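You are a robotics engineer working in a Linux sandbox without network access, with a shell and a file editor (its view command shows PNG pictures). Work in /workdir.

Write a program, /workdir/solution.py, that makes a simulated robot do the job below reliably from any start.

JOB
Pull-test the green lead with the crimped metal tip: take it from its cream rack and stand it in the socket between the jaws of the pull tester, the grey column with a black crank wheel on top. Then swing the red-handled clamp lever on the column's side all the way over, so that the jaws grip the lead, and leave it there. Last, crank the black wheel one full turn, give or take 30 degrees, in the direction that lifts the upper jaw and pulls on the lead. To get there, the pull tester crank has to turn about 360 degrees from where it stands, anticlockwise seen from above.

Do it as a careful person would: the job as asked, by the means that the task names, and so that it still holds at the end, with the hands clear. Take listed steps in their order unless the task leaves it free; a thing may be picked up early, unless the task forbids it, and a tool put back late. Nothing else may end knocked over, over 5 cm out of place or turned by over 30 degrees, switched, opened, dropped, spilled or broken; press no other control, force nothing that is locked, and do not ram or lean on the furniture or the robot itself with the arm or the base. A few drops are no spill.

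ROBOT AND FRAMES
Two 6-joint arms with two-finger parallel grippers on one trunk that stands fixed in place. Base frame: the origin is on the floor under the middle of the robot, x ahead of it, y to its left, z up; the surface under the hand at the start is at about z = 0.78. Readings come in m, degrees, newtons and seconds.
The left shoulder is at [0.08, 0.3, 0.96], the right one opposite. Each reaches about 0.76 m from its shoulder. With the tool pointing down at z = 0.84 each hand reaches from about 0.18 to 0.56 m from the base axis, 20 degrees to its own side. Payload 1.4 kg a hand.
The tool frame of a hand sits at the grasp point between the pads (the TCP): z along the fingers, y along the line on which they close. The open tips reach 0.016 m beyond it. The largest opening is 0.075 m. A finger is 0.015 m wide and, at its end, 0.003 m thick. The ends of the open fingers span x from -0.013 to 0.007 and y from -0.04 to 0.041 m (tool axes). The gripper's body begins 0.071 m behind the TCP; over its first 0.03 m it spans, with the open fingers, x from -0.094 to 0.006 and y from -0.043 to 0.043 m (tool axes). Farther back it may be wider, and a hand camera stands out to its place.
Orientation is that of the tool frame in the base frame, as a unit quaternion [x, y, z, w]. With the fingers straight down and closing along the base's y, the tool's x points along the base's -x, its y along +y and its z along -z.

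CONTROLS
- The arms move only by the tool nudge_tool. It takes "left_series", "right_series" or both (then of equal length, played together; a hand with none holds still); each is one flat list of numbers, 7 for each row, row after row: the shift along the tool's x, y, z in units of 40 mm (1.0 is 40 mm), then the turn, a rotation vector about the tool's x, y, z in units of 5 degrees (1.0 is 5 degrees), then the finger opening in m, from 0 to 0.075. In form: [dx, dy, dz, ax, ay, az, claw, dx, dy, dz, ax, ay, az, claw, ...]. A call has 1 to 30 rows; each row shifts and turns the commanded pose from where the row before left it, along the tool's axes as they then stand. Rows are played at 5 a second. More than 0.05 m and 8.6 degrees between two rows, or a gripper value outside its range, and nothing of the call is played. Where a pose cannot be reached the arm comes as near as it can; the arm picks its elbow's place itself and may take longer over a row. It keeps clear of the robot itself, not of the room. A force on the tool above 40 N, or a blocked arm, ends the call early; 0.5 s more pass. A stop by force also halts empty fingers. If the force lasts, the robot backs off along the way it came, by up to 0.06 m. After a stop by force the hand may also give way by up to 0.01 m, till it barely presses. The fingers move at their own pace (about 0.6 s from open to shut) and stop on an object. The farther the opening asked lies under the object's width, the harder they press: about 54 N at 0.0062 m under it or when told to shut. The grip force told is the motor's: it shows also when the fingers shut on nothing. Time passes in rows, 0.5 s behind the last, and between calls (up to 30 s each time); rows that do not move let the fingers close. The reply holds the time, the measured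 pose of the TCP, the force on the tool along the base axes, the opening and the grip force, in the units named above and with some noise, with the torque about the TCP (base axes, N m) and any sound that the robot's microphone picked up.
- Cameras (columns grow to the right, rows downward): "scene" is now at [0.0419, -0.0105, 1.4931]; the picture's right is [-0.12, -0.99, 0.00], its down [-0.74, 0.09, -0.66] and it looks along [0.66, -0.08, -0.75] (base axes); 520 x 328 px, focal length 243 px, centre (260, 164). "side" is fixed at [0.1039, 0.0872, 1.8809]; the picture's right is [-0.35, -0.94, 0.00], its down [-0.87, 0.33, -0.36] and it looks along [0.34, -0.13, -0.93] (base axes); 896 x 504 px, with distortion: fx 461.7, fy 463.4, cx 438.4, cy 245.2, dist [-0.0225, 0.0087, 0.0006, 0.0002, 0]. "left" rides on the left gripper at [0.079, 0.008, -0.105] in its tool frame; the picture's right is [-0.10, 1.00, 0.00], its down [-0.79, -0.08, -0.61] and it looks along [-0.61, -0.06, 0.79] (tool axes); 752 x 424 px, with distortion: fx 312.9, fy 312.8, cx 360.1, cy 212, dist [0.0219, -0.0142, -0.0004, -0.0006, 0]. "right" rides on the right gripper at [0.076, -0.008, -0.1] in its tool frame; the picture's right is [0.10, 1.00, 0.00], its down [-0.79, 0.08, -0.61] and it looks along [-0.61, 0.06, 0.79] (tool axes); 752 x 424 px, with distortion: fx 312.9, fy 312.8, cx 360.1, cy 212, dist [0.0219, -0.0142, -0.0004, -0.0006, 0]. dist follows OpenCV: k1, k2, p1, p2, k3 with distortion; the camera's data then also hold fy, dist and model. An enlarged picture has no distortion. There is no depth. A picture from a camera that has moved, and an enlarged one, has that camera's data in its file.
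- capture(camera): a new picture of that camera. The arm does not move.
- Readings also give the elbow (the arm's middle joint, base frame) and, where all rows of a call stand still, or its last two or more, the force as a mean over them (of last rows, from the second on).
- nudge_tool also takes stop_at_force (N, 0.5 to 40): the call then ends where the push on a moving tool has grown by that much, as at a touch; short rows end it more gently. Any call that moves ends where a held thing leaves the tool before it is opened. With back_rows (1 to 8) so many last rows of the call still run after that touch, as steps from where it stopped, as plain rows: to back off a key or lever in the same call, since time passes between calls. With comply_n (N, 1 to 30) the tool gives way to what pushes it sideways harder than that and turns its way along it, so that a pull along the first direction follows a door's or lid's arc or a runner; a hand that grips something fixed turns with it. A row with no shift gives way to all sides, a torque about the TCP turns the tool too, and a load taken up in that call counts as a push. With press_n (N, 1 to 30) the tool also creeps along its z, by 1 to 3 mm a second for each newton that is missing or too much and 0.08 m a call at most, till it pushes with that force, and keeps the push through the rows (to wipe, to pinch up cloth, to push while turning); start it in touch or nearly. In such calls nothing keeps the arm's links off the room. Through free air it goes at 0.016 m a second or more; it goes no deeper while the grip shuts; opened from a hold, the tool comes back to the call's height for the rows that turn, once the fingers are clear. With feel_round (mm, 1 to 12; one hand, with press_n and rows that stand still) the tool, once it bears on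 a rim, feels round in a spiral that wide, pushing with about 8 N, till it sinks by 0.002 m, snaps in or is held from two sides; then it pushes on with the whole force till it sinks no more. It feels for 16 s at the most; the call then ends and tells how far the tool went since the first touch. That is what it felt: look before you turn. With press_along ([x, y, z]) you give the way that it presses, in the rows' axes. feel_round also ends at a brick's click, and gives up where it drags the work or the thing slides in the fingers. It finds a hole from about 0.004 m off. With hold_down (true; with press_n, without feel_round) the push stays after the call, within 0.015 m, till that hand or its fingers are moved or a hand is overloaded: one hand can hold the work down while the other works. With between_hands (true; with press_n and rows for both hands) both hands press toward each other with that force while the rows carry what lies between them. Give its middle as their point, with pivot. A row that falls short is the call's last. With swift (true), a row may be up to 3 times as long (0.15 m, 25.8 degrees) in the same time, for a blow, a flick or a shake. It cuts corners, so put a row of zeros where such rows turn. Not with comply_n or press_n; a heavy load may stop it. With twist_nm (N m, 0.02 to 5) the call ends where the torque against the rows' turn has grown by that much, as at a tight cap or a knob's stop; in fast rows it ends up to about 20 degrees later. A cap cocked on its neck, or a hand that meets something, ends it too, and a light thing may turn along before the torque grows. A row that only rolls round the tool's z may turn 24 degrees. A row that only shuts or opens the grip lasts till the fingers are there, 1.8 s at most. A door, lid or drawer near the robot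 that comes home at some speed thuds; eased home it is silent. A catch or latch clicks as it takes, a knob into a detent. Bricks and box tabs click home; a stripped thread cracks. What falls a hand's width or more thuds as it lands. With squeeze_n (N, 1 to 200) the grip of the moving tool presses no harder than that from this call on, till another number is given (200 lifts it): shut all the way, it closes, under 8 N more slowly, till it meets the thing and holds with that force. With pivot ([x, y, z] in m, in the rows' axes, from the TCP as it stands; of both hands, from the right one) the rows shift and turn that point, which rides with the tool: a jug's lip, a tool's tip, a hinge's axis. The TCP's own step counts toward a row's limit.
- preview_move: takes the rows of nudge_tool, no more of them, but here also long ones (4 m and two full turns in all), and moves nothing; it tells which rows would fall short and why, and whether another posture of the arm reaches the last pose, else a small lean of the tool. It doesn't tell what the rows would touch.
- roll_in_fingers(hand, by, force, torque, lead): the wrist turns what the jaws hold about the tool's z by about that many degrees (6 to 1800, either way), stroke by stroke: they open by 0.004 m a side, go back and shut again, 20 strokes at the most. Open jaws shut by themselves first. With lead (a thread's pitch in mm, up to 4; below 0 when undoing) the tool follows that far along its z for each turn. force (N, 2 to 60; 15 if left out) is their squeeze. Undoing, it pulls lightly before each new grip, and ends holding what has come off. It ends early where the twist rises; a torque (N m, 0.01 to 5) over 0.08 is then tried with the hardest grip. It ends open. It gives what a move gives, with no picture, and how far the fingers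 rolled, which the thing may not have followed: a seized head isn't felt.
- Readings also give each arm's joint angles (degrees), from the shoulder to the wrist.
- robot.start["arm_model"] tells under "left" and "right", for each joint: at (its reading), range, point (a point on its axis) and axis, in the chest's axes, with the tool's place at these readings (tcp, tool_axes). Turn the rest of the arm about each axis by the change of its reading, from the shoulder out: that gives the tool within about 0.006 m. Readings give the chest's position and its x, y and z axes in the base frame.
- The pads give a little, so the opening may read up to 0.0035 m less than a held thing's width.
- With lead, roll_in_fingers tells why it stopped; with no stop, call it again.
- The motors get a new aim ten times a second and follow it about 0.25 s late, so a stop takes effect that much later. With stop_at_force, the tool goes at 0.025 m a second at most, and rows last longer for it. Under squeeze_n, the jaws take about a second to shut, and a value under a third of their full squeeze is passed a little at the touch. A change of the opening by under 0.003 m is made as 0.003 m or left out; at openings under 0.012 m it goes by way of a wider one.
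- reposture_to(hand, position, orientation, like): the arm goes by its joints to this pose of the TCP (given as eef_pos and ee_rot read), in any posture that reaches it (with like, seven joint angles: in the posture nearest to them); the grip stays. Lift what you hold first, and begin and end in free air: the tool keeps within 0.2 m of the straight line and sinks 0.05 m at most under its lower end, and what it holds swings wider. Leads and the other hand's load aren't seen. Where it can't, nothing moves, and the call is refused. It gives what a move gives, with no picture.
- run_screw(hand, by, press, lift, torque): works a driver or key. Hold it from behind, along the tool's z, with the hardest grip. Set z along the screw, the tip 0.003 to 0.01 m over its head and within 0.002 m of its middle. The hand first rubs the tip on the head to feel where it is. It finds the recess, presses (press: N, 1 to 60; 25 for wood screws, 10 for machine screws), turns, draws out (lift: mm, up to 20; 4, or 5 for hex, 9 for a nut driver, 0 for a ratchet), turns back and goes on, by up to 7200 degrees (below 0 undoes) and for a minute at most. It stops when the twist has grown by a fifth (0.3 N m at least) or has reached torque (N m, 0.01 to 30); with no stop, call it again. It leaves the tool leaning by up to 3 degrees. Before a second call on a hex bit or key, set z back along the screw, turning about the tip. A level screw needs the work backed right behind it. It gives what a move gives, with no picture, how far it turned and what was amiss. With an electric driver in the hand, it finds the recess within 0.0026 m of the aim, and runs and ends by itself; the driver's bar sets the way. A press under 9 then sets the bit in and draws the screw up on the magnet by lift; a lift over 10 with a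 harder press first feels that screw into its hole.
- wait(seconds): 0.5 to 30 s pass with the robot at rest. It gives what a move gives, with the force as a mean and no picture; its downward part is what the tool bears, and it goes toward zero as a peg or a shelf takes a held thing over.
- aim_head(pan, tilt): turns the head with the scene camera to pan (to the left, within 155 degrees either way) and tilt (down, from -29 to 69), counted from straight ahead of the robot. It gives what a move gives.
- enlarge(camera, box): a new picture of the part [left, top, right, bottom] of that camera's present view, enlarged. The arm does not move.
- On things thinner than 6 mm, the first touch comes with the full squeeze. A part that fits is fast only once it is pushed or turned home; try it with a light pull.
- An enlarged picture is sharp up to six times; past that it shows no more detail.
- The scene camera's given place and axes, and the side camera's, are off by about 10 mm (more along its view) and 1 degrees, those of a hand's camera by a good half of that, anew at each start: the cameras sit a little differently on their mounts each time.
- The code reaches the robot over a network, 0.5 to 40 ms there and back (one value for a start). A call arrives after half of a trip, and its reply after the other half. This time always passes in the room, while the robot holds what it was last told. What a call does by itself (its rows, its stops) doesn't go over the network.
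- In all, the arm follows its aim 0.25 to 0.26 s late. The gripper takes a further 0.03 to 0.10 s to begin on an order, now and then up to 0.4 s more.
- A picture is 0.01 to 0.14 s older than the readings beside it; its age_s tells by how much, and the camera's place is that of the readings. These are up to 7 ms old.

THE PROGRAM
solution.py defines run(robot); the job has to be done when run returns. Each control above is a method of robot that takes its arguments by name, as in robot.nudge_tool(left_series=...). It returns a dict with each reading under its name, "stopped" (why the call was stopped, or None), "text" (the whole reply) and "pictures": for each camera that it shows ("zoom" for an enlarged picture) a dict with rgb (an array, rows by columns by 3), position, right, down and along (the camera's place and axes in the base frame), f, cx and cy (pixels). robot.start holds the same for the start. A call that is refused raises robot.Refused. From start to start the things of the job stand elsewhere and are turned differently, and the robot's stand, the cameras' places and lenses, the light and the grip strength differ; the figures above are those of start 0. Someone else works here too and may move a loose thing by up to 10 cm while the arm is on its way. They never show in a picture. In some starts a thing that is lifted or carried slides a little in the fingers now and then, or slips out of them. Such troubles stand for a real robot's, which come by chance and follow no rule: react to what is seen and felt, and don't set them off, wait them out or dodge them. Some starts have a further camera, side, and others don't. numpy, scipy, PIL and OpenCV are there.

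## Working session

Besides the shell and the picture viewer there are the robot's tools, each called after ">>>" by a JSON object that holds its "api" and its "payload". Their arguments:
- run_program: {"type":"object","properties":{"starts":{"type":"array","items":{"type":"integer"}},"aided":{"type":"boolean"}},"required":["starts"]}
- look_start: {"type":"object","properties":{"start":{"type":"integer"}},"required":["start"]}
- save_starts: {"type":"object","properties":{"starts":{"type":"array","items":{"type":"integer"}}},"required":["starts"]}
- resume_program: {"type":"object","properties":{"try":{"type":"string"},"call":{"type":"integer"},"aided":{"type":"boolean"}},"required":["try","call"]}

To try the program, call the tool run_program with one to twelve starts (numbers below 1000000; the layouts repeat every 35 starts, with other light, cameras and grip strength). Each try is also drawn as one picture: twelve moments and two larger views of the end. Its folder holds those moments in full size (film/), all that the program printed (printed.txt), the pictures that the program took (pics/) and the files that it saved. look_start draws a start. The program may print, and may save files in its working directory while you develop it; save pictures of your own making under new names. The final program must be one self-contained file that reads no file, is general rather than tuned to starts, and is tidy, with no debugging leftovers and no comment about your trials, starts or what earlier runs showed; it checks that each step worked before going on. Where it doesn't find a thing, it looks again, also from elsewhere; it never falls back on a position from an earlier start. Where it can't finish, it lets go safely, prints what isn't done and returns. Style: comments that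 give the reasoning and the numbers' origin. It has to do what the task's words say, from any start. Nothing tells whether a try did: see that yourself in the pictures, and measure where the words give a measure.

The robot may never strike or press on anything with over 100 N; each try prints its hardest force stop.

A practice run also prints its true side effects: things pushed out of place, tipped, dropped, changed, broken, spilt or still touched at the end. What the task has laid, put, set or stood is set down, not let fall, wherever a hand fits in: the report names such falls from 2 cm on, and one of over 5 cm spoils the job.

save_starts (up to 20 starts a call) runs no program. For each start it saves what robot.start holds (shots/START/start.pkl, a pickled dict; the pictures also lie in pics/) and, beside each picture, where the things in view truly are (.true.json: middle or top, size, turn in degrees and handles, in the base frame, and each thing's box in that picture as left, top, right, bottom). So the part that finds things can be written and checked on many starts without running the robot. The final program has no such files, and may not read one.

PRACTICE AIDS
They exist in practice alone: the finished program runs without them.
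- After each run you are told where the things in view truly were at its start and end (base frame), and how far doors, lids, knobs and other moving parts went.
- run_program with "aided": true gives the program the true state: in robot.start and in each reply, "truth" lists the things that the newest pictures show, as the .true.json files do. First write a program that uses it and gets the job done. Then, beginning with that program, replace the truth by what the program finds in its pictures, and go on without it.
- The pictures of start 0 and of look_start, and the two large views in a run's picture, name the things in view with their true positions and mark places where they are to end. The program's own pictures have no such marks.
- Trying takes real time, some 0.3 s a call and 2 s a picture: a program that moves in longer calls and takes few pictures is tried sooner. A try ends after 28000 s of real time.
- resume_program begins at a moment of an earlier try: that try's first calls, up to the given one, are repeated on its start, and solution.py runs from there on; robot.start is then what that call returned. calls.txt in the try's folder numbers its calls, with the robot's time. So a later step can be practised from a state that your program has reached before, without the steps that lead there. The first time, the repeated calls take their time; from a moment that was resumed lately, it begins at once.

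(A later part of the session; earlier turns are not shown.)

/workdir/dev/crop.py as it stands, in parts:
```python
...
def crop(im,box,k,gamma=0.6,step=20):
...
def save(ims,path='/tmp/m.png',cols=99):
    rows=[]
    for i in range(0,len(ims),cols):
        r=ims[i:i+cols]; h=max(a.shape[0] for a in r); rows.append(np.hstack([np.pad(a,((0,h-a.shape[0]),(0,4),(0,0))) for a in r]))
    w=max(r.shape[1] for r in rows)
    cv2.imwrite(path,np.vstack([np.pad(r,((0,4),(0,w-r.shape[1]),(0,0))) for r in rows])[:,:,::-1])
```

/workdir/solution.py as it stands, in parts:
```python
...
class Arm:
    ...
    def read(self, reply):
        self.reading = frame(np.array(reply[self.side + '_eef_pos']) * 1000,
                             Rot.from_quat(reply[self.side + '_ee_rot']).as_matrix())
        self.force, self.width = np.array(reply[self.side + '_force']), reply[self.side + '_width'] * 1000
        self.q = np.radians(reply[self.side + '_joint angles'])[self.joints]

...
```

```bash
cd /workdir; sed -n 330,625p solution.py
```

```text
OPEN_TESTER, CLAMPED_TESTER = tester_shape(14), tester_shape(-0.3)
FAR_TESTER = Shape(TESTER_BULK + [(block(-12, 60, -25, 30, 0, JAW_TOP, 1), 0)], (60, -80, 125))


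class Fingers:
    """The outline of the two open fingers in the tool's frame, as the hand's own camera sees it."""
    centre = np.zeros(3)
    LINE = np.array([[5.47, 15.04, -30.46], [5.3, 7.56, -12.01], [4.96, 2.72, 16.1],
                     [4.13, 0.06, 15.66], [-7.51, -0.2, 13.87], [-35.89, 0.99, -18.42]])

    def __init__(self, opening):
        rows = []
        for side in (-1, 1):
            line = (self.LINE + [0, opening / 2, 0]) * [1, side, 1]
            for a, b, count in zip(line, line[1:], (30, 30, 8, 16, 30)):
                rows += [np.r_[a + (b - a) * (i + 0.5) / count, unit(b - a)] for i in range(count)]
        self.rows = np.array(rows)

    def edges(self, eye):
        return self.rows[:, :3], self.rows[:, 3:], np.ones(len(self.rows), bool)


TIP = np.array([4.5, 0, 16])        # the corner of the fingers that is lowest when they slant down


# ---------------------------------------------------------------- reading the pictures

def on_bench(fit, camera, height, period):
    """The upright pose of a fitted shape whose origin is at a known height: one picture tells distance poorly."""
    pose, eye = camera @ inv(fit.camera), camera[:3, 3]
    ray = carry(pose, fit.shape.centre) - eye
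    axes = turn('z', nearest(bearing(pose[:3, 0]), 0, period))
    return frame(eye + ray * (height + fit.shape.centre[2] - eye[2]) / ray[2] - axes @ fit.shape.centre, axes)


def candidates(view, shape, height, period, yaws, allowed):
    """The four likeliest distinct poses of a shape on the part of the bench that the arms reach."""
    cameras = [inv(frame([x, y, height], turn('z', yaw))) @ view.pose
               for x in range(150, 751, 100) for y in range(-400, 401, 100) for yaw in yaws]
    cameras = [camera for camera in cameras if view.holds(Fit(view, shape, camera).pixel(shape.centre), 10)]
    poses = []
    for fit in matches(view, shape, cameras, 0.08 * view.f):    # 0.08 radians bridge half a step of that grid
        pose = on_bench(fit, view.pose, height, period)
        if len(poses) < 4 and allowed(pose) and all(norm(pose[:3, 3] - other[:3, 3]) > 50 for other in poses):
            poses.append(pose)
    return poses


def trace(fit, solid, foot, neck, reach):
    """Move the line from foot to neck across the line of sight, by up to reach, onto a green sleeve.

    Gives the new ends and the share of the line's visible part that is green. The bench is green too, so what
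    counts is a band as wide as the sleeve that is greener than both its sides.
    """
    rgb = fit.view.rgb.astype(np.float32)
    green = np.clip(rgb[..., 1] - np.maximum(rgb[..., 0], rgb[..., 2]), 0, None)
    ends = np.mgrid[:81, :81].reshape(2, -1).T
    for cell in (reach / 40, 0.05):
        across = unit(np.cross(neck - foot, fit.eye - neck))
        t = np.linspace(0.03, 0.97, 90)
        line = foot + t[:, None] * (neck - foot)
        seen = fit.view.holds(fit.pixel(line), 2) & ~solid.hidden(line, fit.eye)
        if seen.sum() < 10:
            return foot, neck, 0
        t, line, d = t[seen], line[seen], np.arange(-40, 41) * cell
        core, left, right = (
            sample(green, fit.pixel(line[:, None] + (d[:, None] + np.linspace(*band, 9)).reshape(-1, 1) * across))
            .reshape(len(t), len(d), -1).mean(2) for band in ((-2, 2), (-4.2, -2.5), (2.5, 4.2)))
        ridge = np.clip(core - np.maximum(left, right), 0, None)
        cells = np.rint(ends[:, :1] * (1 - t) + ends[:, 1:] * t).astype(int)
        best = np.sqrt(ridge)[np.arange(len(t)), cells].sum(1).argmax()
        foot, neck = foot + d[ends[best, 0]] * across, neck + d[ends[best, 1]] * across
    pick = np.arange(len(t)), cells[best]
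    return foot, neck, np.mean(ridge[pick] > np.maximum(4, 0.25 * core[pick]))


def collar(fit, foot, neck, reach):
    """The point of a traced line, within reach of its neck, where green sleeve meets brass; None if there is none."""
    along = unit(neck - foot)
    across = unit(np.cross(along, fit.eye - neck))
    axis = neck + np.arange(-reach - 4, reach + 4, 0.1)[:, None] * along
    skin = axis + 2.5 * np.cross(across, along)
    rgb = sample(fit.view.rgb, fit.pixel(skin[:, None] + np.linspace(-1.5, 1.5, 7)[:, None] * across)).mean(1)
    mean = np.array([np.convolve(channel, np.ones(40) / 40, 'valid') for channel in rgb.T]).T     # over 4 mm
    below, above = mean[:-40], mean[40:]
    i = ((below[:, 1] - below[:, 0]) - (above[:, 1] - above[:, 0])).argmax()
    green = below[i, 1] > 1.2 * max(below[i, 0], below[i, 2])
    brass = above[i, 0] > 0.85 * above[i, 1] and min(above[i, :2]) > 1.15 * above[i, 2]     # olive where it is shaded
    return axis[i + 40] if green and brass else None


def red_handle(fit, a, b):
    """Which of the rods from a[i] to b[i] has red just inside its outline and none outside; None if none has."""
    rgb = fit.view.rgb.astype(np.float32)
    red = np.clip(((rgb[..., 0] - rgb[..., 1:].max(2)) / (rgb[..., 0] + 20) - 0.2) / 0.2, 0, 1)
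    along = unit(b - a)
    across = unit(np.cross(along, fit.eye - a))
    rim = [(a + t * (b - a) + side * HANDLE * across, side * across)
           for t in np.linspace(0.05, 0.95, 10) for side in (-1, 1)]
    for end, way in ((a, -along), (b, along)):      # the outline has the far half of an end that faces the camera
        bulge = np.cross(along, across) * np.sign(((fit.eye - end) * way).sum(1, keepdims=True))
        rim += [(end + HANDLE * (np.cos(t) * across + np.sin(t) * bulge), way) for t in np.radians([45, 75, 105, 135])]
    points, outward = (np.stack(column, 1) for column in zip(*rim))
    scores = np.mean([sample(red, fit.pixel(points - d * outward)) - sample(red, fit.pixel(points + d * outward))
                      for d in (0.5, 1.5, 3.5)], (0, 2))
    return scores.argmax() if scores.max() > 0.35 else None


def round_about(centre, angle, radius):
    angle = np.radians(angle)
    return centre + np.stack([radius * np.cos(angle), radius * np.sin(angle), 0 * angle], -1)


def lever_angle(fit):
    """How far the lever has been swung, or None; its red handle lies 46 to 82 from the pivot."""
    angles = np.arange(-10., 81)
    best = red_handle(fit, *(round_about(LEVER_PIVOT, LEVER_OPEN + angles, radius) for radius in (46, 82)))
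    return None if best is None else angles[best]


def knob_place(fit, about, span, play=0):
    """The crank's angle within span of about, and its knob's radius if the camera may be off by play; or None."""
    angles, radii = (grid.ravel() for grid in np.meshgrid(about + np.arange(-span, span + 1.),
                                                          CRANK_ARM + np.arange(-play, play + 1.)))
    feet = round_about(CRANK_AXIS, angles, radii)
    best = red_handle(fit, feet + [0, 0, KNOB_FOOT], feet + [0, 0, KNOB_TOP])
    return None if best is None else (angles[best], radii[best])


# ---------------------------------------------------------------- the arms

class Arm:
    """One arm. reading is the tool's pose as the motors tell it, pose the same as corrected by the last look,
    aim the commanded pose."""
    STIFFNESS = np.array([80, 80, 80, 10, 10, 10]) * 1000.      # N mm per radian: force read over joint lag

    def __init__(self, start, side, call):
        self.side, self.call = side, call
        model = start['arm_model'][side]
        self.joints = [i for i, (low, high) in enumerate(model['range']) if high > low]
        chest = frame(np.array(start['chest position']) * 1000, np.array(start['chest axes']).T)
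        self.axes = unit(np.array(model['axis'])[self.joints]) @ chest[:3, :3].T
        self.points = carry(chest, np.array(model['point'])[self.joints] * 1000)
        self.zero = np.radians(model['at'])[self.joints]
        self.low, self.high = np.radians(model['range'])[self.joints].T
        self.low[2] = np.radians(33)            # the elbow is straight at 14: the rest gains 7 mm and steers badly
        self.tool = chest @ frame(np.array(model['tcp']) * 1000,
                                  Rot.from_matrix(np.array(model['tool_axes']).T).as_matrix())
        self.offset, self.twist = np.zeros(3), np.eye(4)
        self.read(start)
        self.aim, self.claw = self.reading, min(self.width, 75)
        self.told_mount = self.mount = inv(self.reading) @ View(start['pictures'][side]).pose
        # Over its starting place the hand is clear of everything and out of the head camera's way.
        self.ready = aimed(self.reading[:3, 3] + [0, 0, 100], 0, 78)

    def read(self, reply):
        self.reading = frame(np.array(reply[self.side + '_eef_pos']) * 1000,
                             Rot.from_quat(reply[self.side + '_ee_rot']).as_matrix())
        self.force, self.width = np.array(reply[self.side + '_force']), reply[self.side + '_width'] * 1000
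        self.q = np.radians(reply[self.side + '_joint angles'])[self.joints]

    @property
    def pose(self):
        return frame(self.offset) @ self.reading @ self.twist

    def as_read(self, pose):
        return frame(-self.offset) @ pose @ self.twist.T

    def correct(self, pose):
        """The error of the readings is mostly the wrist's, so its turn rides with the tool."""
        self.offset = pose[:3, 3] - self.reading[:3, 3]
        self.twist = frame(axes=self.reading[:3, :3].T @ pose[:3, :3])

    def forward(self, q):
        """The tool's pose and Jacobian at joint angles q (radians)."""
        pose, axes, points = np.eye(4), [], []
        turns = Rot.from_rotvec(self.axes * (q - self.zero)[:, None]).as_matrix()
        for axis, point, R in zip(self.axes, self.points, turns):
            axes.append(pose[:3, :3] @ axis)
            points.append(carry(pose, point))
            pose = pose @ frame(point - R @ point, R)
        pose = pose @ self.tool
        return pose, np.c_[np.cross(axes, pose[:3, 3] - points), axes].T

    def solve(self, aim, q):
        """Joint angles near q for a pose as read. At the end of the reach the tool's slant gives way first."""
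        weight = np.repeat([1, 15], 3)
        return least_squares(lambda q: gap(aim, self.forward(q)[0]) * weight, np.clip(q, self.low, self.high),
                             lambda q: self.forward(q)[1] * weight[:, None], (self.low, self.high), max_nfev=60).x

    def in_reach(self, goal):
        """The goal, or the pose nearest to it that the arm can take."""
        return frame(self.offset) @ self.forward(self.solve(self.as_read(goal), self.q))[0] @ self.twist

    def play(self, aims, step=30, rest=2, **options):
        """Command the aims in turn, in rows of step mm and 6 degrees at most; False if the robot stopped short.

        Each row is kept within reach, since a stretched arm reads its own friction as a blow and stops.
        """
        rows, q = [], self.q
        for aim in aims:
            start, way = self.aim, gap(self.aim, aim)
            count = int(max(norm(way[:3]) / step, np.degrees(norm(way[3:])) / 6)) + 1
            for i in range(count):
                q = self.solve(moved(start, way * (i + 1) / count), q)
                last, self.aim = self.aim, self.forward(q)[0]
                row = gap(np.eye(4), inv(last) @ self.aim)
                parts = int(max(norm(row[:3]) / 45, np.degrees(norm(row[3:])) / 8)) + 1     # the robot's limits
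                rows += [[*row[:3] / parts / 40, *np.degrees(row[3:]) / parts / 5, self.claw / 1000]] * parts
        rows += [[0] * 6 + [self.claw / 1000]] * rest
        for i in range(0, len(rows), 30):
            series = {self.side + '_series': np.ravel(rows[i:i + 30]).tolist()}
            if self.call('nudge_tool', **series, **options)['stopped']:
                self.aim = self.reading         # a stop makes the measured pose the commanded one
                return False
        return True

    def go(self, *goals, step=30):
        """Through free air. Friction leaves the tool up to 10 mm and 2 degrees off; more is made up for once."""
        for _ in range(2):
            if not self.play([self.as_read(goal) for goal in goals], step):
                return False
            if norm(gap(self.pose, goals[-1])[:3]) < 15 and np.degrees(norm(gap(self.reading, self.aim)[3:])) < 3:
                return True
            self.aim, goals = self.reading, goals[-1:]
        return False

    def shift(self, way, step=30, rest=2):
        return self.play([frame(way) @ self.aim], step, rest)

    def grip(self, opening, **options):
        self.claw = opening
        self.play([], rest=4, **options)

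    def lower(self, point, goal, stride=4, patience=14):
        """Bring a point of the tool's frame down to a goal, and give what is left of the way.

        A steady descent keeps the joints' friction on one side, so the tool can be steered to a millimetre, which
        a move sideways alone cannot. It ends when the command has gone patience mm on and the point has not.
        """
        miss = goal - carry(self.pose, point)
        idle, best = 0, miss[2]
        while miss[2] < -1 and idle < patience:
            down = np.clip(-0.6 * miss[2], 1.5, stride)
            if not self.shift([*0.6 * np.clip(miss[:2], -stride, stride), -down], step=2, rest=1):
                break
            miss = goal - carry(self.pose, point)
            idle, best = (0, miss[2]) if miss[2] > best + 1 else (idle + down, best)
        return miss

    def settle(self, goal, within):
        for _ in range(2):
            miss = gap(self.pose, goal)
            if norm(miss[:3]) > within:
                self.play([moved(self.aim, 0.7 * miss)], step=5)

    def drive(self, path, angle, end, stride, most=24):
        """Take a gripped handle along path(degrees) from about angle toward end, and give the angle reached.

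        Sideways the arm yields 4 mm a newton, and far less along itself, so a stiff handle would lag and pull the
        hand off the path. The command is therefore led by the joint angles that make a push along the path. The
        push grows while the hand lags, up to most newtons; a handle that stands still under that is at its stop.
        """
        def reached():
            return min(angle + sense * np.arange(-20, 70), key=lambda a: norm(path(a)[:3, 3] - self.pose[:3, 3]))

        sense, push, stalls = np.sign(end - angle), 0, 0
        angle = reached()
        slack = frame(self.aim[:3, 3] - self.as_read(path(angle))[:3, 3])       # keeps the first force at zero
        for _ in range(40):
            if sense * (end - angle) < 2 or stalls == 2 or self.width < HANDLE:
                break
            ahead = angle + sense * min(stride, sense * (end - angle) + 2)
            way = unit(path(ahead + sense)[:3, 3] - path(ahead - sense)[:3, 3])
            q = self.solve(self.as_read(slack @ path(ahead)), self.q)
            q = np.clip(q + self.forward(q)[1][:3].T @ way * push / self.STIFFNESS, self.low, self.high)
            if not self.play([self.forward(q)[0]], step=8):
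                break
            last, angle = angle, reached()
            pressing = push >= most or norm(self.force) > most + 3      # the robot itself would stop at 40 N
            stalls = stalls + 1 if pressing and sense * (angle - last) < 1.5 else 0
            lag = (path(ahead)[:3, 3] - self.pose[:3, 3]) @ way
            push = np.clip(push + min(0.6 * (lag - 2), 0 if pressing else 4), 0, most)
        for _ in range(2):                      # unload the arm, or it would spring on when the fingers open
            self.play([self.reading], step=10)
        return reached()


# ---------------------------------------------------------------- the job

class Job:
    """The left hand does the work; the right one lends its camera for a second view of the lead."""
    # Least share of a shape's edge samples that must lie on the picture's edges: about two thirds of what a true
    # fit gives, as edges between like shades don't show, and above what chance gives.
    LEAST = {RACK: 0.27, OPEN_TESTER: 0.19, CLAMPED_TESTER: 0.19, FAR_RACK: 0.34, FAR_TESTER: 0.25}
    HEAD_AIMS = ((0, 57), (20, 62), (-20, 62), (0, 45))     # the first shows the bench from its edge to its back
```

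```bash
cd /workdir; python3 -c "import ast;ast.parse(open('solution.py').read())" && (cd /tmp && python3 -c "exec(open('/workdir/solution.py').read())") && grep -nE "open\(|note|truth|pickle|import os" solution.py; python3 -m pyflakes solution.py 2>&1 | head; md5sum solution.py; cp solution.py old/final_v1.py
```

```text
python3.13: No module named pyflakes
f53c039fbda0e493739d962e07f9a2f3  solution.py
```

>>> {"api": "run_program", "payload": {"starts": [13,22,25,28,29,30,534117,890039,285713,744411,59593,179979]}}

```text
start 13: the simulator could not run this start; take another

start 22: the simulator could not run this start; take another

start 25: the simulator could not run this start; take another

start 28: the simulator could not run this start; take another

start 29: the simulator could not run this start; take another

start 30: the simulator could not run this start; take another

start 534117: the program ran to its end; ended at 347 s after 229 calls; force stops 0; side effects: none; picture: runs/030_start534117/film.png
truly, at the start (base frame, m): crimped lead middle [0.32, -0.09, 0.847], turned -180.0 degrees; pull tester lead socket top [0.46, -0.03, 0.8], turned -90.0 degrees; pull tester clamp lever middle [0.491, 0.056, 0.91], turned to 0.0 degrees (shut 0.0, open 70.0); pull tester crank middle [0.555, -0.035, 1.032], turned to -0.0 degrees (shut 0.0, open 360.0); bare lead middle [0.28, 0.37, 0.847], turned 0.0 degrees; crimped lead middle [0.32, -0.21, 0.847], turned 180.0 degrees; crimping machine start button middle [0.421, 0.299, 0.843], slid to -0.0 (shut 0.0, open 0.004); parts bin middle [0.28, -0.38, 0.802], turned -90.0 degrees; crimping machine power switch middle [0.418, 0.357, 0.84], turned to -0.0 degrees (shut 0.0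, open 90.0); pull tester zero button middle [0.421, -0.245, 0.843], slid to -0.0 (shut 0.0, open 0.004); crimped lead middle [0.32, -0.17, 0.847], turned 180.0 degrees; bare lead middle [0.28, 0.45, 0.847], turned 0.0 degrees; terminal reel middle [0.28, 0.17, 0.791], turned -1.0 degrees; pull tester power switch middle [0.418, -0.187, 0.84], turned to -0.0 degrees (shut 0.0, open 90.0); lead rack middle [0.28, 0.45, 0.804], turned -90.0 degrees; crimped lead middle [0.32, -0.13, 0.847], turned 180.0 degrees
truly, at the end (base frame, m): crimped lead middle [0.456, -0.032, 0.863], turned 180.0 degrees; pull tester lead socket top [0.46, -0.03, 0.8], turned -90.0 degrees; pull tester clamp lever middle [0.463, 0.024, 0.91], turned to 70.0 degrees (shut 0.0, open 70.0); pull tester crank middle [0.555, -0.035, 1.032], turned to 364.9 degrees (shut 0.0, open 360.0); bare lead middle [0.28, 0.37, 0.847], turned 0.0 degrees; crimped lead middle [0.32, -0.21, 0.847], turned 180.0 degrees; crimping machine start button middle [0.421, 0.299, 0.843], slid to -0.0 (shut 0.0, open 0.004); crimping machine power switch middle [0.418, 0.357, 0.84], turned to -0.0 degrees (shut 0.0, open 90.0); pull tester zero button middle [0.421, -0.245, 0.843], slid to -0.0 (shut 0.0, open 0.004); crimped lead middle [0.32, -0.17, 0.847], turned 180.0 degrees; pull tester power switch middle [0.418, -0.187, 0.84], turned to -0.0 degrees (shut 0.0, open 90.0); crimped lead middle [0.32, -0.13, 0.847], turned 180.0 degrees; parts bin middle [0.28, -0.38, 0.802], turned -90.0 degrees; lead rack middle [0.28, 0.45, 0.804], turned -90.0 degrees; bare lead middle [0.28, 0.49, 0.847], turned 0.0 degrees; terminal reel middle [0.28, 0.17, 0.791], turned -1.0 degrees
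truly, parts that move: pull tester clamp lever turns from 0 (shut) to 70 (open) degrees: 0 at the start, 0 to 70 on the way, 70 at the end; pull tester crank turns from 0 (shut) to 360 (open) degrees: -0 at the start, -0 to 365 on the way, 364.9 at the end; crimping machine start button slides from 0 (shut) to 4 (open) mm: -0 at the start, -0 to -0 on the way, -0 at the end; crimping machine power switch turns from 0 (shut) to 90 (open) degrees: -0 at the start, -0 to -0 on the way, -0 at the end; pull tester zero button slides from 0 (shut) to 4 (open) mm: -0 at the start, -0 to -0 on the way, -0 at the end; pull tester power switch turns from 0 (shut) to 90 (open) degrees: -0 at the start, -0 to -0 on the way, -0 at the end; pull tester upper jaw slides from 0 (shut) to 18 (open) mm: 0 at the start, 0 to 14.4 on the way, 14.4 at the end; pull tester lead nut slides from 0 (shut) to 40 (open) mm: -0 at the start, -0 to 10.1 on the way, 10.1 at the end
Done: the lead is clamped in the tester, and the crank has made one turn.

start 890039: the program ran to its end; ended at 357 s after 235 calls; force stops 0; side effects: none; picture: runs/030_start890039/film.png
truly, at the start (base frame, m): crimped lead middle [0.28, 0.045, 0.847], turned -180.0 degrees; pull tester lead socket top [0.46, 0.02, 0.8], turned -90.0 degrees; pull tester clamp lever middle [0.491, 0.106, 0.91], turned to 0.0 degrees (shut 0.0, open 70.0); pull tester crank middle [0.555, 0.015, 1.032], turned to -0.0 degrees (shut 0.0, open 360.0); parts bin middle [0.28, -0.33, 0.802], turned -90.0 degrees; terminal reel middle [0.28, 0.22, 0.791], turned -1.0 degrees; bare lead middle [0.28, 0.42, 0.847], turned 0.0 degrees; crimping machine start button middle [0.421, 0.349, 0.843], slid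 to -0.0 (shut 0.0, open 0.004); pull tester zero button middle [0.421, -0.195, 0.843], slid to -0.0 (shut 0.0, open 0.004); pull tester power switch middle [0.418, -0.137, 0.84], turned to -0.0 degrees (shut 0.0, open 90.0); bare lead middle [0.28, 0.5, 0.847], turned 0.0 degrees; lead rack middle [0.28, 0.5, 0.804], turned -90.0 degrees; crimped lead middle [0.28, 0.085, 0.847], turned 180.0 degrees; sleeved lead middle [0.28, -0.52, 0.847], turned 0.0 degrees; crimped lead middle [0.28, -0.075, 0.847], turned 180.0 degrees; bare lead middle [0.28, 0.54, 0.847], turned 0.0 degrees
truly, at the end (base frame, m): crimped lead middle [0.462, 0.018, 0.863], turned -180.0 degrees; pull tester lead socket top [0.46, 0.02, 0.8], turned -90.0 degrees; pull tester clamp lever middle [0.463, 0.074, 0.91], turned to 70.0 degrees (shut 0.0, open 70.0); pull tester crank middle [0.554, 0.015, 1.032], turned to 350.9 degrees (shut 0.0, open 360.0); bare lead middle [0.28, 0.42, 0.847], turned 0.0 degrees; pull tester zero button middle [0.421, -0.195, 0.843], slid to -0.0 (shut 0.0, open 0.004); parts bin middle [0.28, -0.33, 0.802], turned -90.0 degrees; pull tester power switch middle [0.418, -0.137, 0.84], turned to -0.0 degrees (shut 0.0, open 90.0); terminal reel middle [0.28, 0.22, 0.791], turned -1.0 degrees; crimped lead middle [0.28, -0.075, 0.847], turned -180.0 degrees; lead rack middle [0.28, 0.5, 0.804], turned -90.0 degrees; bare lead middle [0.28, 0.54, 0.847], turned 0.0 degrees; sleeved lead middle [0.28, -0.52, 0.847], turned 0.0 degrees; crimped lead middle [0.28, 0.085, 0.847], turned -180.0 degrees; crimped lead middle [0.28, -0.035, 0.847], turned -180.0 degrees; bare lead middle [0.28, 0.58, 0.847], turned 0.0 degrees
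truly, parts that move: pull tester clamp lever turns from 0 (shut) to 70 (open) degrees: 0 at the start, 0 to 70 on the way, 70 at the end; pull tester crank turns from 0 (shut) to 360 (open) degrees: -0 at the start, -0.1 to 351 on the way, 350.9 at the end; crimping machine start button slides from 0 (shut) to 4 (open) mm: -0 at the start, -0 to -0 on the way, -0 at the end; pull tester zero button slides from 0 (shut) to 4 (open) mm: -0 at the start, -0 to -0 on the way, -0 at the end; pull tester power switch turns from 0 (shut) to 90 (open) degrees: -0 at the start, -0 to -0 on the way, -0 at the end; pull tester upper jaw slides from 0 (shut) to 18 (open) mm: 0 at the start, 0 to 14.4 on the way, 14.4 at the end; pull tester lead nut slides from 0 (shut) to 40 (open) mm: -0 at the start, -0 to 9.7 on the way, 9.7 at the end; pull tester pulling head slides from 0 (shut) to 42 (open) mm: 0 at the start, 0 to 1.9 on the way, 1.1 at the end
Done: the lead is clamped in the tester, and the crank has made one turn.

start 285713: the program ran to its end; ended at 348 s after 224 calls; force stops 0; side effects: none; picture: runs/030_start285713/film.png
truly, at the start (base frame, m): crimped lead middle [0.38, 0.078, 0.847], turned -180.0 degrees; pull tester lead socket top [0.56, 0.07, 0.8], turned -90.0 degrees; pull tester clamp lever middle [0.591, 0.156, 0.91], turned to 0.0 degrees (shut 0.0, open 70.0); pull tester crank middle [0.655, 0.065, 1.032], turned to -0.0 degrees (shut 0.0, open 360.0); parts bin middle [0.38, -0.28, 0.802], turned -90.0 degrees; terminal reel middle [0.38, 0.27, 0.791], turned -1.0 degrees; sleeved lead middle [0.38, -0.47, 0.847], turned 0.0 degrees; bare lead middle [0.38, 0.47, 0.847], turned 0.0 degrees; crimped lead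 middle [0.38, 0.118, 0.847], turned 180.0 degrees; crimping machine power switch middle [0.518, 0.457, 0.84], turned to -0.0 degrees (shut 0.0, open 90.0); pull tester zero button middle [0.521, -0.145, 0.843], slid to -0.0 (shut 0.0, open 0.004); sleeved lead middle [0.38, -0.51, 0.847], turned 0.0 degrees; pull tester power switch middle [0.518, -0.087, 0.84], turned to -0.0 degrees (shut 0.0, open 90.0); sleeved lead middle [0.38, -0.55, 0.847], turned 0.0 degrees; bare lead middle [0.38, 0.55, 0.847], turned 0.0 degrees; lead rack middle [0.38, -0.55, 0.804], turned -90.0 degrees
truly, at the end (base frame, m): crimped lead middle [0.562, 0.068, 0.863], turned -180.0 degrees; pull tester lead socket top [0.56, 0.07, 0.8], turned -90.0 degrees; pull tester clamp lever middle [0.563, 0.124, 0.91], turned to 70.0 degrees (shut 0.0, open 70.0); pull tester crank middle [0.655, 0.065, 1.032], turned to 356.4 degrees (shut 0.0, open 360.0); parts bin middle [0.38, -0.28, 0.802], turned -90.0 degrees; terminal reel middle [0.38, 0.27, 0.791], turned -1.0 degrees; sleeved lead middle [0.38, -0.47, 0.847], turned 0.0 degrees; crimping machine start button middle [0.521, 0.399, 0.843], slid to -0.0 (shut 0.0, open 0.004); bare lead middle [0.38, 0.47, 0.847], turned 0.0 degrees; crimped lead middle [0.379, 0.118, 0.847], turned -180.0 degrees; sleeved lead middle [0.38, -0.51, 0.847], turned 0.0 degrees; crimping machine power switch middle [0.518, 0.457, 0.84], turned to -0.0 degrees (shut 0.0, open 90.0); pull tester zero button middle [0.521, -0.145, 0.843], slid to -0.0 (shut 0.0, open 0.004); sleeved lead middle [0.38, -0.55, 0.847], turned 0.0 degrees; pull tester upper jaw middle [0.561, 0.078, 0.916], slid to 0.0144 (shut 0.0, open 0.018); bare lead middle [0.38, 0.55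, 0.847], turned 0.0 degrees
truly, parts that move: pull tester clamp lever turns from 0 (shut) to 70 (open) degrees: 0 at the start, 0 to 70 on the way, 70 at the end; pull tester crank turns from 0 (shut) to 360 (open) degrees: -0 at the start, -0 to 356.4 on the way, 356.4 at the end; crimping machine power switch turns from 0 (shut) to 90 (open) degrees: -0 at the start, -0 to -0 on the way, -0 at the end; pull tester zero button slides from 0 (shut) to 4 (open) mm: -0 at the start, -0 to -0 on the way, -0 at the end; pull tester power switch turns from 0 (shut) to 90 (open) degrees: -0 at the start, -0 to -0 on the way, -0 at the end; pull tester upper jaw slides from 0 (shut) to 18 (open) mm: 0 at the start, 0 to 14.4 on the way, 14.4 at the end; pull tester lead nut slides from 0 (shut) to 40 (open) mm: -0 at the start, -0 to 9.9 on the way, 9.9 at the end; pull tester pulling head slides from 0 (shut) to 42 (open) mm: 0 at the start, 0 to 2.1 on the way, 1.7 at the end
Done: the lead is clamped in the tester, and the crank has made one turn.

start 744411: the program ran to its end; ended at 370 s after 238 calls; force stops 0; side effects: none; picture: runs/030_start744411/film.png
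truly, at the start (base frame, m): crimped lead middle [0.33, 0.001, 0.847], turned -180.0 degrees; pull tester lead socket top [0.51, 0.02, 0.8], turned -90.0 degrees; pull tester clamp lever middle [0.541, 0.106, 0.91], turned to 0.0 degrees (shut 0.0, open 70.0); pull tester crank middle [0.605, 0.015, 1.032], turned to -0.0 degrees (shut 0.0, open 360.0); parts bin middle [0.33, -0.33, 0.802], turned -90.0 degrees; bare lead middle [0.33, 0.42, 0.847], turned 0.0 degrees; terminal reel middle [0.33, 0.22, 0.791], turned -1.0 degrees; crimping machine start button middle [0.471, 0.349, 0.843], slid to -0.0 (shut 0.0, open 0.004); crimped lead middle [0.33, -0.119, 0.847], turned 180.0 degrees; pull tester zero button middle [0.471, -0.195, 0.843], slid to -0.0 (shut 0.0, open 0.004); bare lead middle [0.33, 0.5, 0.847], turned 0.0 degrees; lead rack middle [0.33, 0.5, 0.804], turned -90.0 degrees; sleeved lead middle [0.33, -0.52, 0.847], turned 0.0 degrees; crimped lead middle [0.33, -0.079, 0.847], turned 180.0 degrees; pull tester power switch middle [0.468, -0.137, 0.84], turned to -0.0 degrees (shut 0.0, open 90.0); bare lead middle [0.33, 0.54, 0.847], turned 0.0 degrees
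truly, at the end (base frame, m): crimped lead middle [0.512, 0.018, 0.863], turned -180.0 degrees; pull tester lead socket top [0.51, 0.02, 0.8], turned -90.0 degrees; pull tester clamp lever middle [0.513, 0.074, 0.91], turned to 70.0 degrees (shut 0.0, open 70.0); pull tester crank middle [0.605, 0.015, 1.032], turned to 357.7 degrees (shut 0.0, open 360.0); bare lead middle [0.33, 0.42, 0.847], turned 0.0 degrees; parts bin middle [0.33, -0.33, 0.802], turned -90.0 degrees; crimping machine start button middle [0.471, 0.349, 0.843], slid to -0.0 (shut 0.0, open 0.004); terminal reel middle [0.33, 0.22, 0.791], turned -1.0 degrees; crimped lead middle [0.33, -0.119, 0.847], turned -180.0 degrees; pull tester zero button middle [0.471, -0.195, 0.843], slid to -0.0 (shut 0.0, open 0.004); lead rack middle [0.33, 0.5, 0.804], turned -90.0 degrees; crimped lead middle [0.33, -0.079, 0.847], turned -180.0 degrees; sleeved lead middle [0.33, -0.52, 0.847], turned 0.0 degrees; bare lead middle [0.33, 0.54, 0.847], turned 0.0 degrees; pull tester power switch middle [0.468, -0.137, 0.84], turned to -0.0 degrees (shut 0.0, open 90.0); crimped lead middle [0.33, -0.039, 0.847], turned -180.0 degrees
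truly, parts that move: pull tester clamp lever turns from 0 (shut) to 70 (open) degrees: 0 at the start, 0 to 70 on the way, 70 at the end; pull tester crank turns from 0 (shut) to 360 (open) degrees: -0 at the start, -0 to 357.7 on the way, 357.7 at the end; crimping machine start button slides from 0 (shut) to 4 (open) mm: -0 at the start, -0 to -0 on the way, -0 at the end; pull tester zero button slides from 0 (shut) to 4 (open) mm: -0 at the start, -0 to -0 on the way, -0 at the end; pull tester power switch turns from 0 (shut) to 90 (open) degrees: -0 at the start, -0 to -0 on the way, -0 at the end; pull tester upper jaw slides from 0 (shut) to 18 (open) mm: 0 at the start, 0 to 14.4 on the way, 14.4 at the end; pull tester lead nut slides from 0 (shut) to 40 (open) mm: -0 at the start, -0 to 9.9 on the way, 9.9 at the end; pull tester pulling head slides from 0 (shut) to 42 (open) mm: 0 at the start, 0 to 1.7 on the way, 1.3 at the end
Done: the lead is clamped in the tester, and the crank has made one turn.

start 59593: the simulator could not run this start; take another

start 179979: the program ran to its end; ended at 372 s after 239 calls; force stops 0; side effects: none; picture: runs/030_start179979/film.png
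truly, at the start (base frame, m): crimped lead middle [0.403, -0.04, 0.847], turned -180.0 degrees; pull tester lead socket top [0.51, 0.02, 0.8], turned -90.0 degrees; pull tester clamp lever middle [0.541, 0.106, 0.91], turned to 0.0 degrees (shut 0.0, open 70.0); pull tester crank middle [0.605, 0.015, 1.032], turned to -0.0 degrees (shut 0.0, open 360.0); parts bin middle [0.33, -0.33, 0.802], turned -90.0 degrees; terminal reel middle [0.33, 0.22, 0.791], turned -1.0 degrees; bare lead middle [0.33, 0.42, 0.847], turned 0.0 degrees; crimping machine start button middle [0.471, 0.349, 0.843], slid to -0.0 (shut 0.0, open 0.004); crimped lead middle [0.403, -0.16, 0.847], turned 180.0 degrees; pull tester zero button middle [0.471, -0.195, 0.843], slid to -0.0 (shut 0.0, open 0.004); bare lead middle [0.33, 0.5, 0.847], turned 0.0 degrees; crimped lead middle [0.403, -0.12, 0.847], turned 180.0 degrees; lead rack middle [0.33, 0.5, 0.804], turned -90.0 degrees; sleeved lead middle [0.33, -0.52, 0.847], turned 0.0 degrees; pull tester power switch middle [0.468, -0.137, 0.84], turned to -0.0 degrees (shut 0.0, open 90.0); bare lead middle [0.33, 0.54, 0.847], turned 0.0 degrees
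truly, at the end (base frame, m): crimped lead middle [0.511, 0.018, 0.863], turned -180.0 degrees; pull tester lead socket top [0.51, 0.02, 0.8], turned -90.0 degrees; pull tester clamp lever middle [0.513, 0.074, 0.91], turned to 70.0 degrees (shut 0.0, open 70.0); pull tester crank middle [0.605, 0.015, 1.032], turned to 363.3 degrees (shut 0.0, open 360.0); parts bin middle [0.33, -0.33, 0.802], turned -90.0 degrees; terminal reel middle [0.33, 0.22, 0.791], turned -1.0 degrees; crimped lead middle [0.403, -0.16, 0.847], turned 180.0 degrees; crimping machine start button middle [0.471, 0.349, 0.843], slid to -0.0 (shut 0.0, open 0.004); pull tester zero button middle [0.471, -0.195, 0.843], slid to -0.0 (shut 0.0, open 0.004); crimped lead middle [0.403, -0.12, 0.847], turned 180.0 degrees; sleeved lead middle [0.33, -0.52, 0.847], turned 0.0 degrees; pull tester power switch middle [0.468, -0.137, 0.84], turned to -0.0 degrees (shut 0.0, open 90.0); lead rack middle [0.33, 0.5, 0.804], turned -90.0 degrees; crimped lead middle [0.403, -0.08, 0.847], turned 180.0 degrees; bare lead middle [0.33, 0.54, 0.847], turned 0.0 degrees; sleeved lead middle [0.33, -0.56, 0.847], turned 0.0 degrees
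truly, parts that move: pull tester clamp lever turns from 0 (shut) to 70 (open) degrees: 0 at the start, 0 to 70 on the way, 70 at the end; pull tester crank turns from 0 (shut) to 360 (open) degrees: -0 at the start, -0 to 363.3 on the way, 363.3 at the end; crimping machine start button slides from 0 (shut) to 4 (open) mm: -0 at the start, -0 to -0 on the way, -0 at the end; pull tester zero button slides from 0 (shut) to 4 (open) mm: -0 at the start, -0 to -0 on the way, -0 at the end; pull tester power switch turns from 0 (shut) to 90 (open) degrees: -0 at the start, -0 to -0 on the way, -0 at the end; pull tester upper jaw slides from 0 (shut) to 18 (open) mm: 0 at the start, 0 to 14.4 on the way, 14.4 at the end; pull tester lead nut slides from 0 (shut) to 40 (open) mm: -0 at the start, -0 to 10.1 on the way, 10.1 at the end; pull tester pulling head slides from 0 (shut) to 42 (open) mm: 0 at the start, 0 to 2.1 on the way, 1.5 at the end
Done: the lead is clamped in the tester, and the crank has made one turn.
```

```bash
cd /workdir; md5sum solution.py old/final_v1.py; ls runs | tail -8; ls runs/030_start534117 runs/030_start534117/film; ls runs/030_start534117/pics | tail -12
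```

```text
f53c039fbda0e493739d962e07f9a2f3  solution.py
f53c039fbda0e493739d962e07f9a2f3  old/final_v1.py
029_start912098
029_start963884
029_start965215
030_start179979
030_start285713
030_start534117
030_start744411
030_start890039
runs/030_start534117:
calls.txt
film
film.png
pics
printed.txt
solution.py

runs/030_start534117/film:
00_0s.png
01_18s.png
02_37s.png
03_61s.png
04_83s.png
05_108s.png
06_128s.png
07_168s.png
08_208s.png
09_257s.png
10_305s.png
11_347s.png
220_right.json
220_right.png
234_right.json
234_right.png
247_right.json
247_right.png
260_right.json
260_right.png
265_scene.json
265_scene.png
266_zoom.json
266_zoom.png
```

View /workdir/runs/030_start534117/film.png

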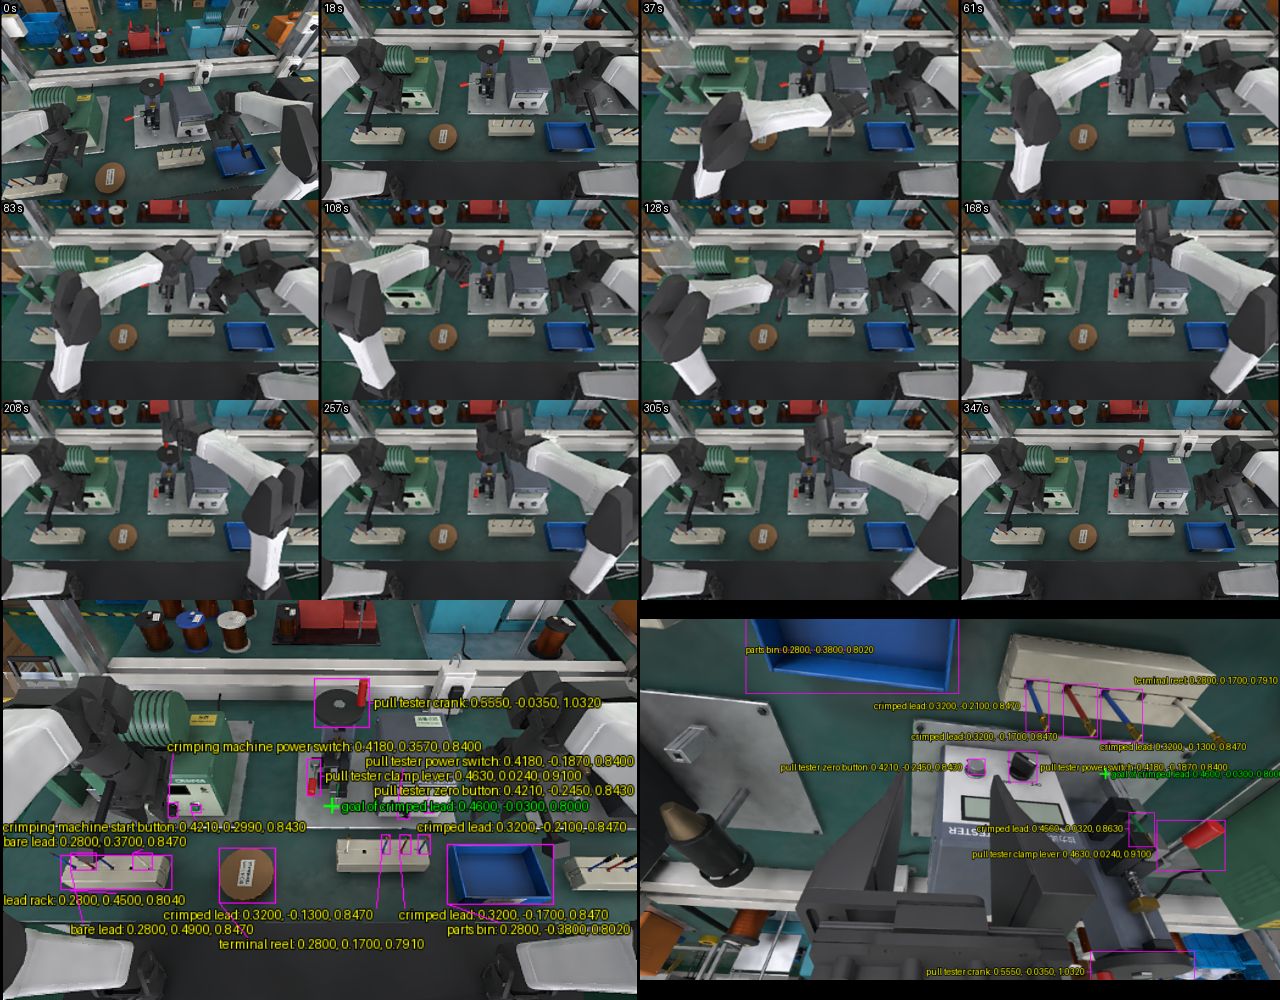

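```bash
cd /workdir/runs/030_start534117; ls pics/*.png | tr '\n' ' '; echo; python3 - <<'EOF'
import glob
from PIL import Image
L=sorted(glob.glob('pics/*_left.png'))
print(L[-7:])
ims=[Image.open(p).convert('RGB') for p in (L[-5],L[-1])]
W=Image.new('RGB',(1400,848))
for i,im in enumerate(ims):
    W.paste(im.crop((200,0,550,424)).resize((700,848),Image.LANCZOS),(700*i,0))
W.save('/tmp/chk_534117.png')
EOF
```

```text
pics/000_left.png pics/000_right.png pics/000_scene.png pics/000_side.png pics/002_scene.png pics/003_zoom.png pics/006_left.png pics/011_scene.png pics/012_zoom.png pics/015_left.png pics/017_left.png pics/029_left.png pics/032_left.png pics/037_left.png pics/041_left.png pics/042_right.png pics/043_zoom.png pics/046_left.png pics/055_left.png pics/056_right.png pics/058_zoom.png pics/069_left.png pics/070_right.png pics/071_zoom.png pics/085_left.png pics/089_left.png pics/097_left.png pics/121_left.png pics/123_left.png pics/127_right.png pics/142_right.png pics/157_right.png pics/173_right.png pics/191_right.png pics/206_right.png pics/220_right.png pics/234_right.png pics/247_right.png pics/260_right.png pics/265_scene.png pics/266_zoom.png 
['pics/055_left.png', 'pics/069_left.png', 'pics/085_left.png', 'pics/089_left.png', 'pics/097_left.png', 'pics/121_left.png', 'pics/123_left.png']
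```

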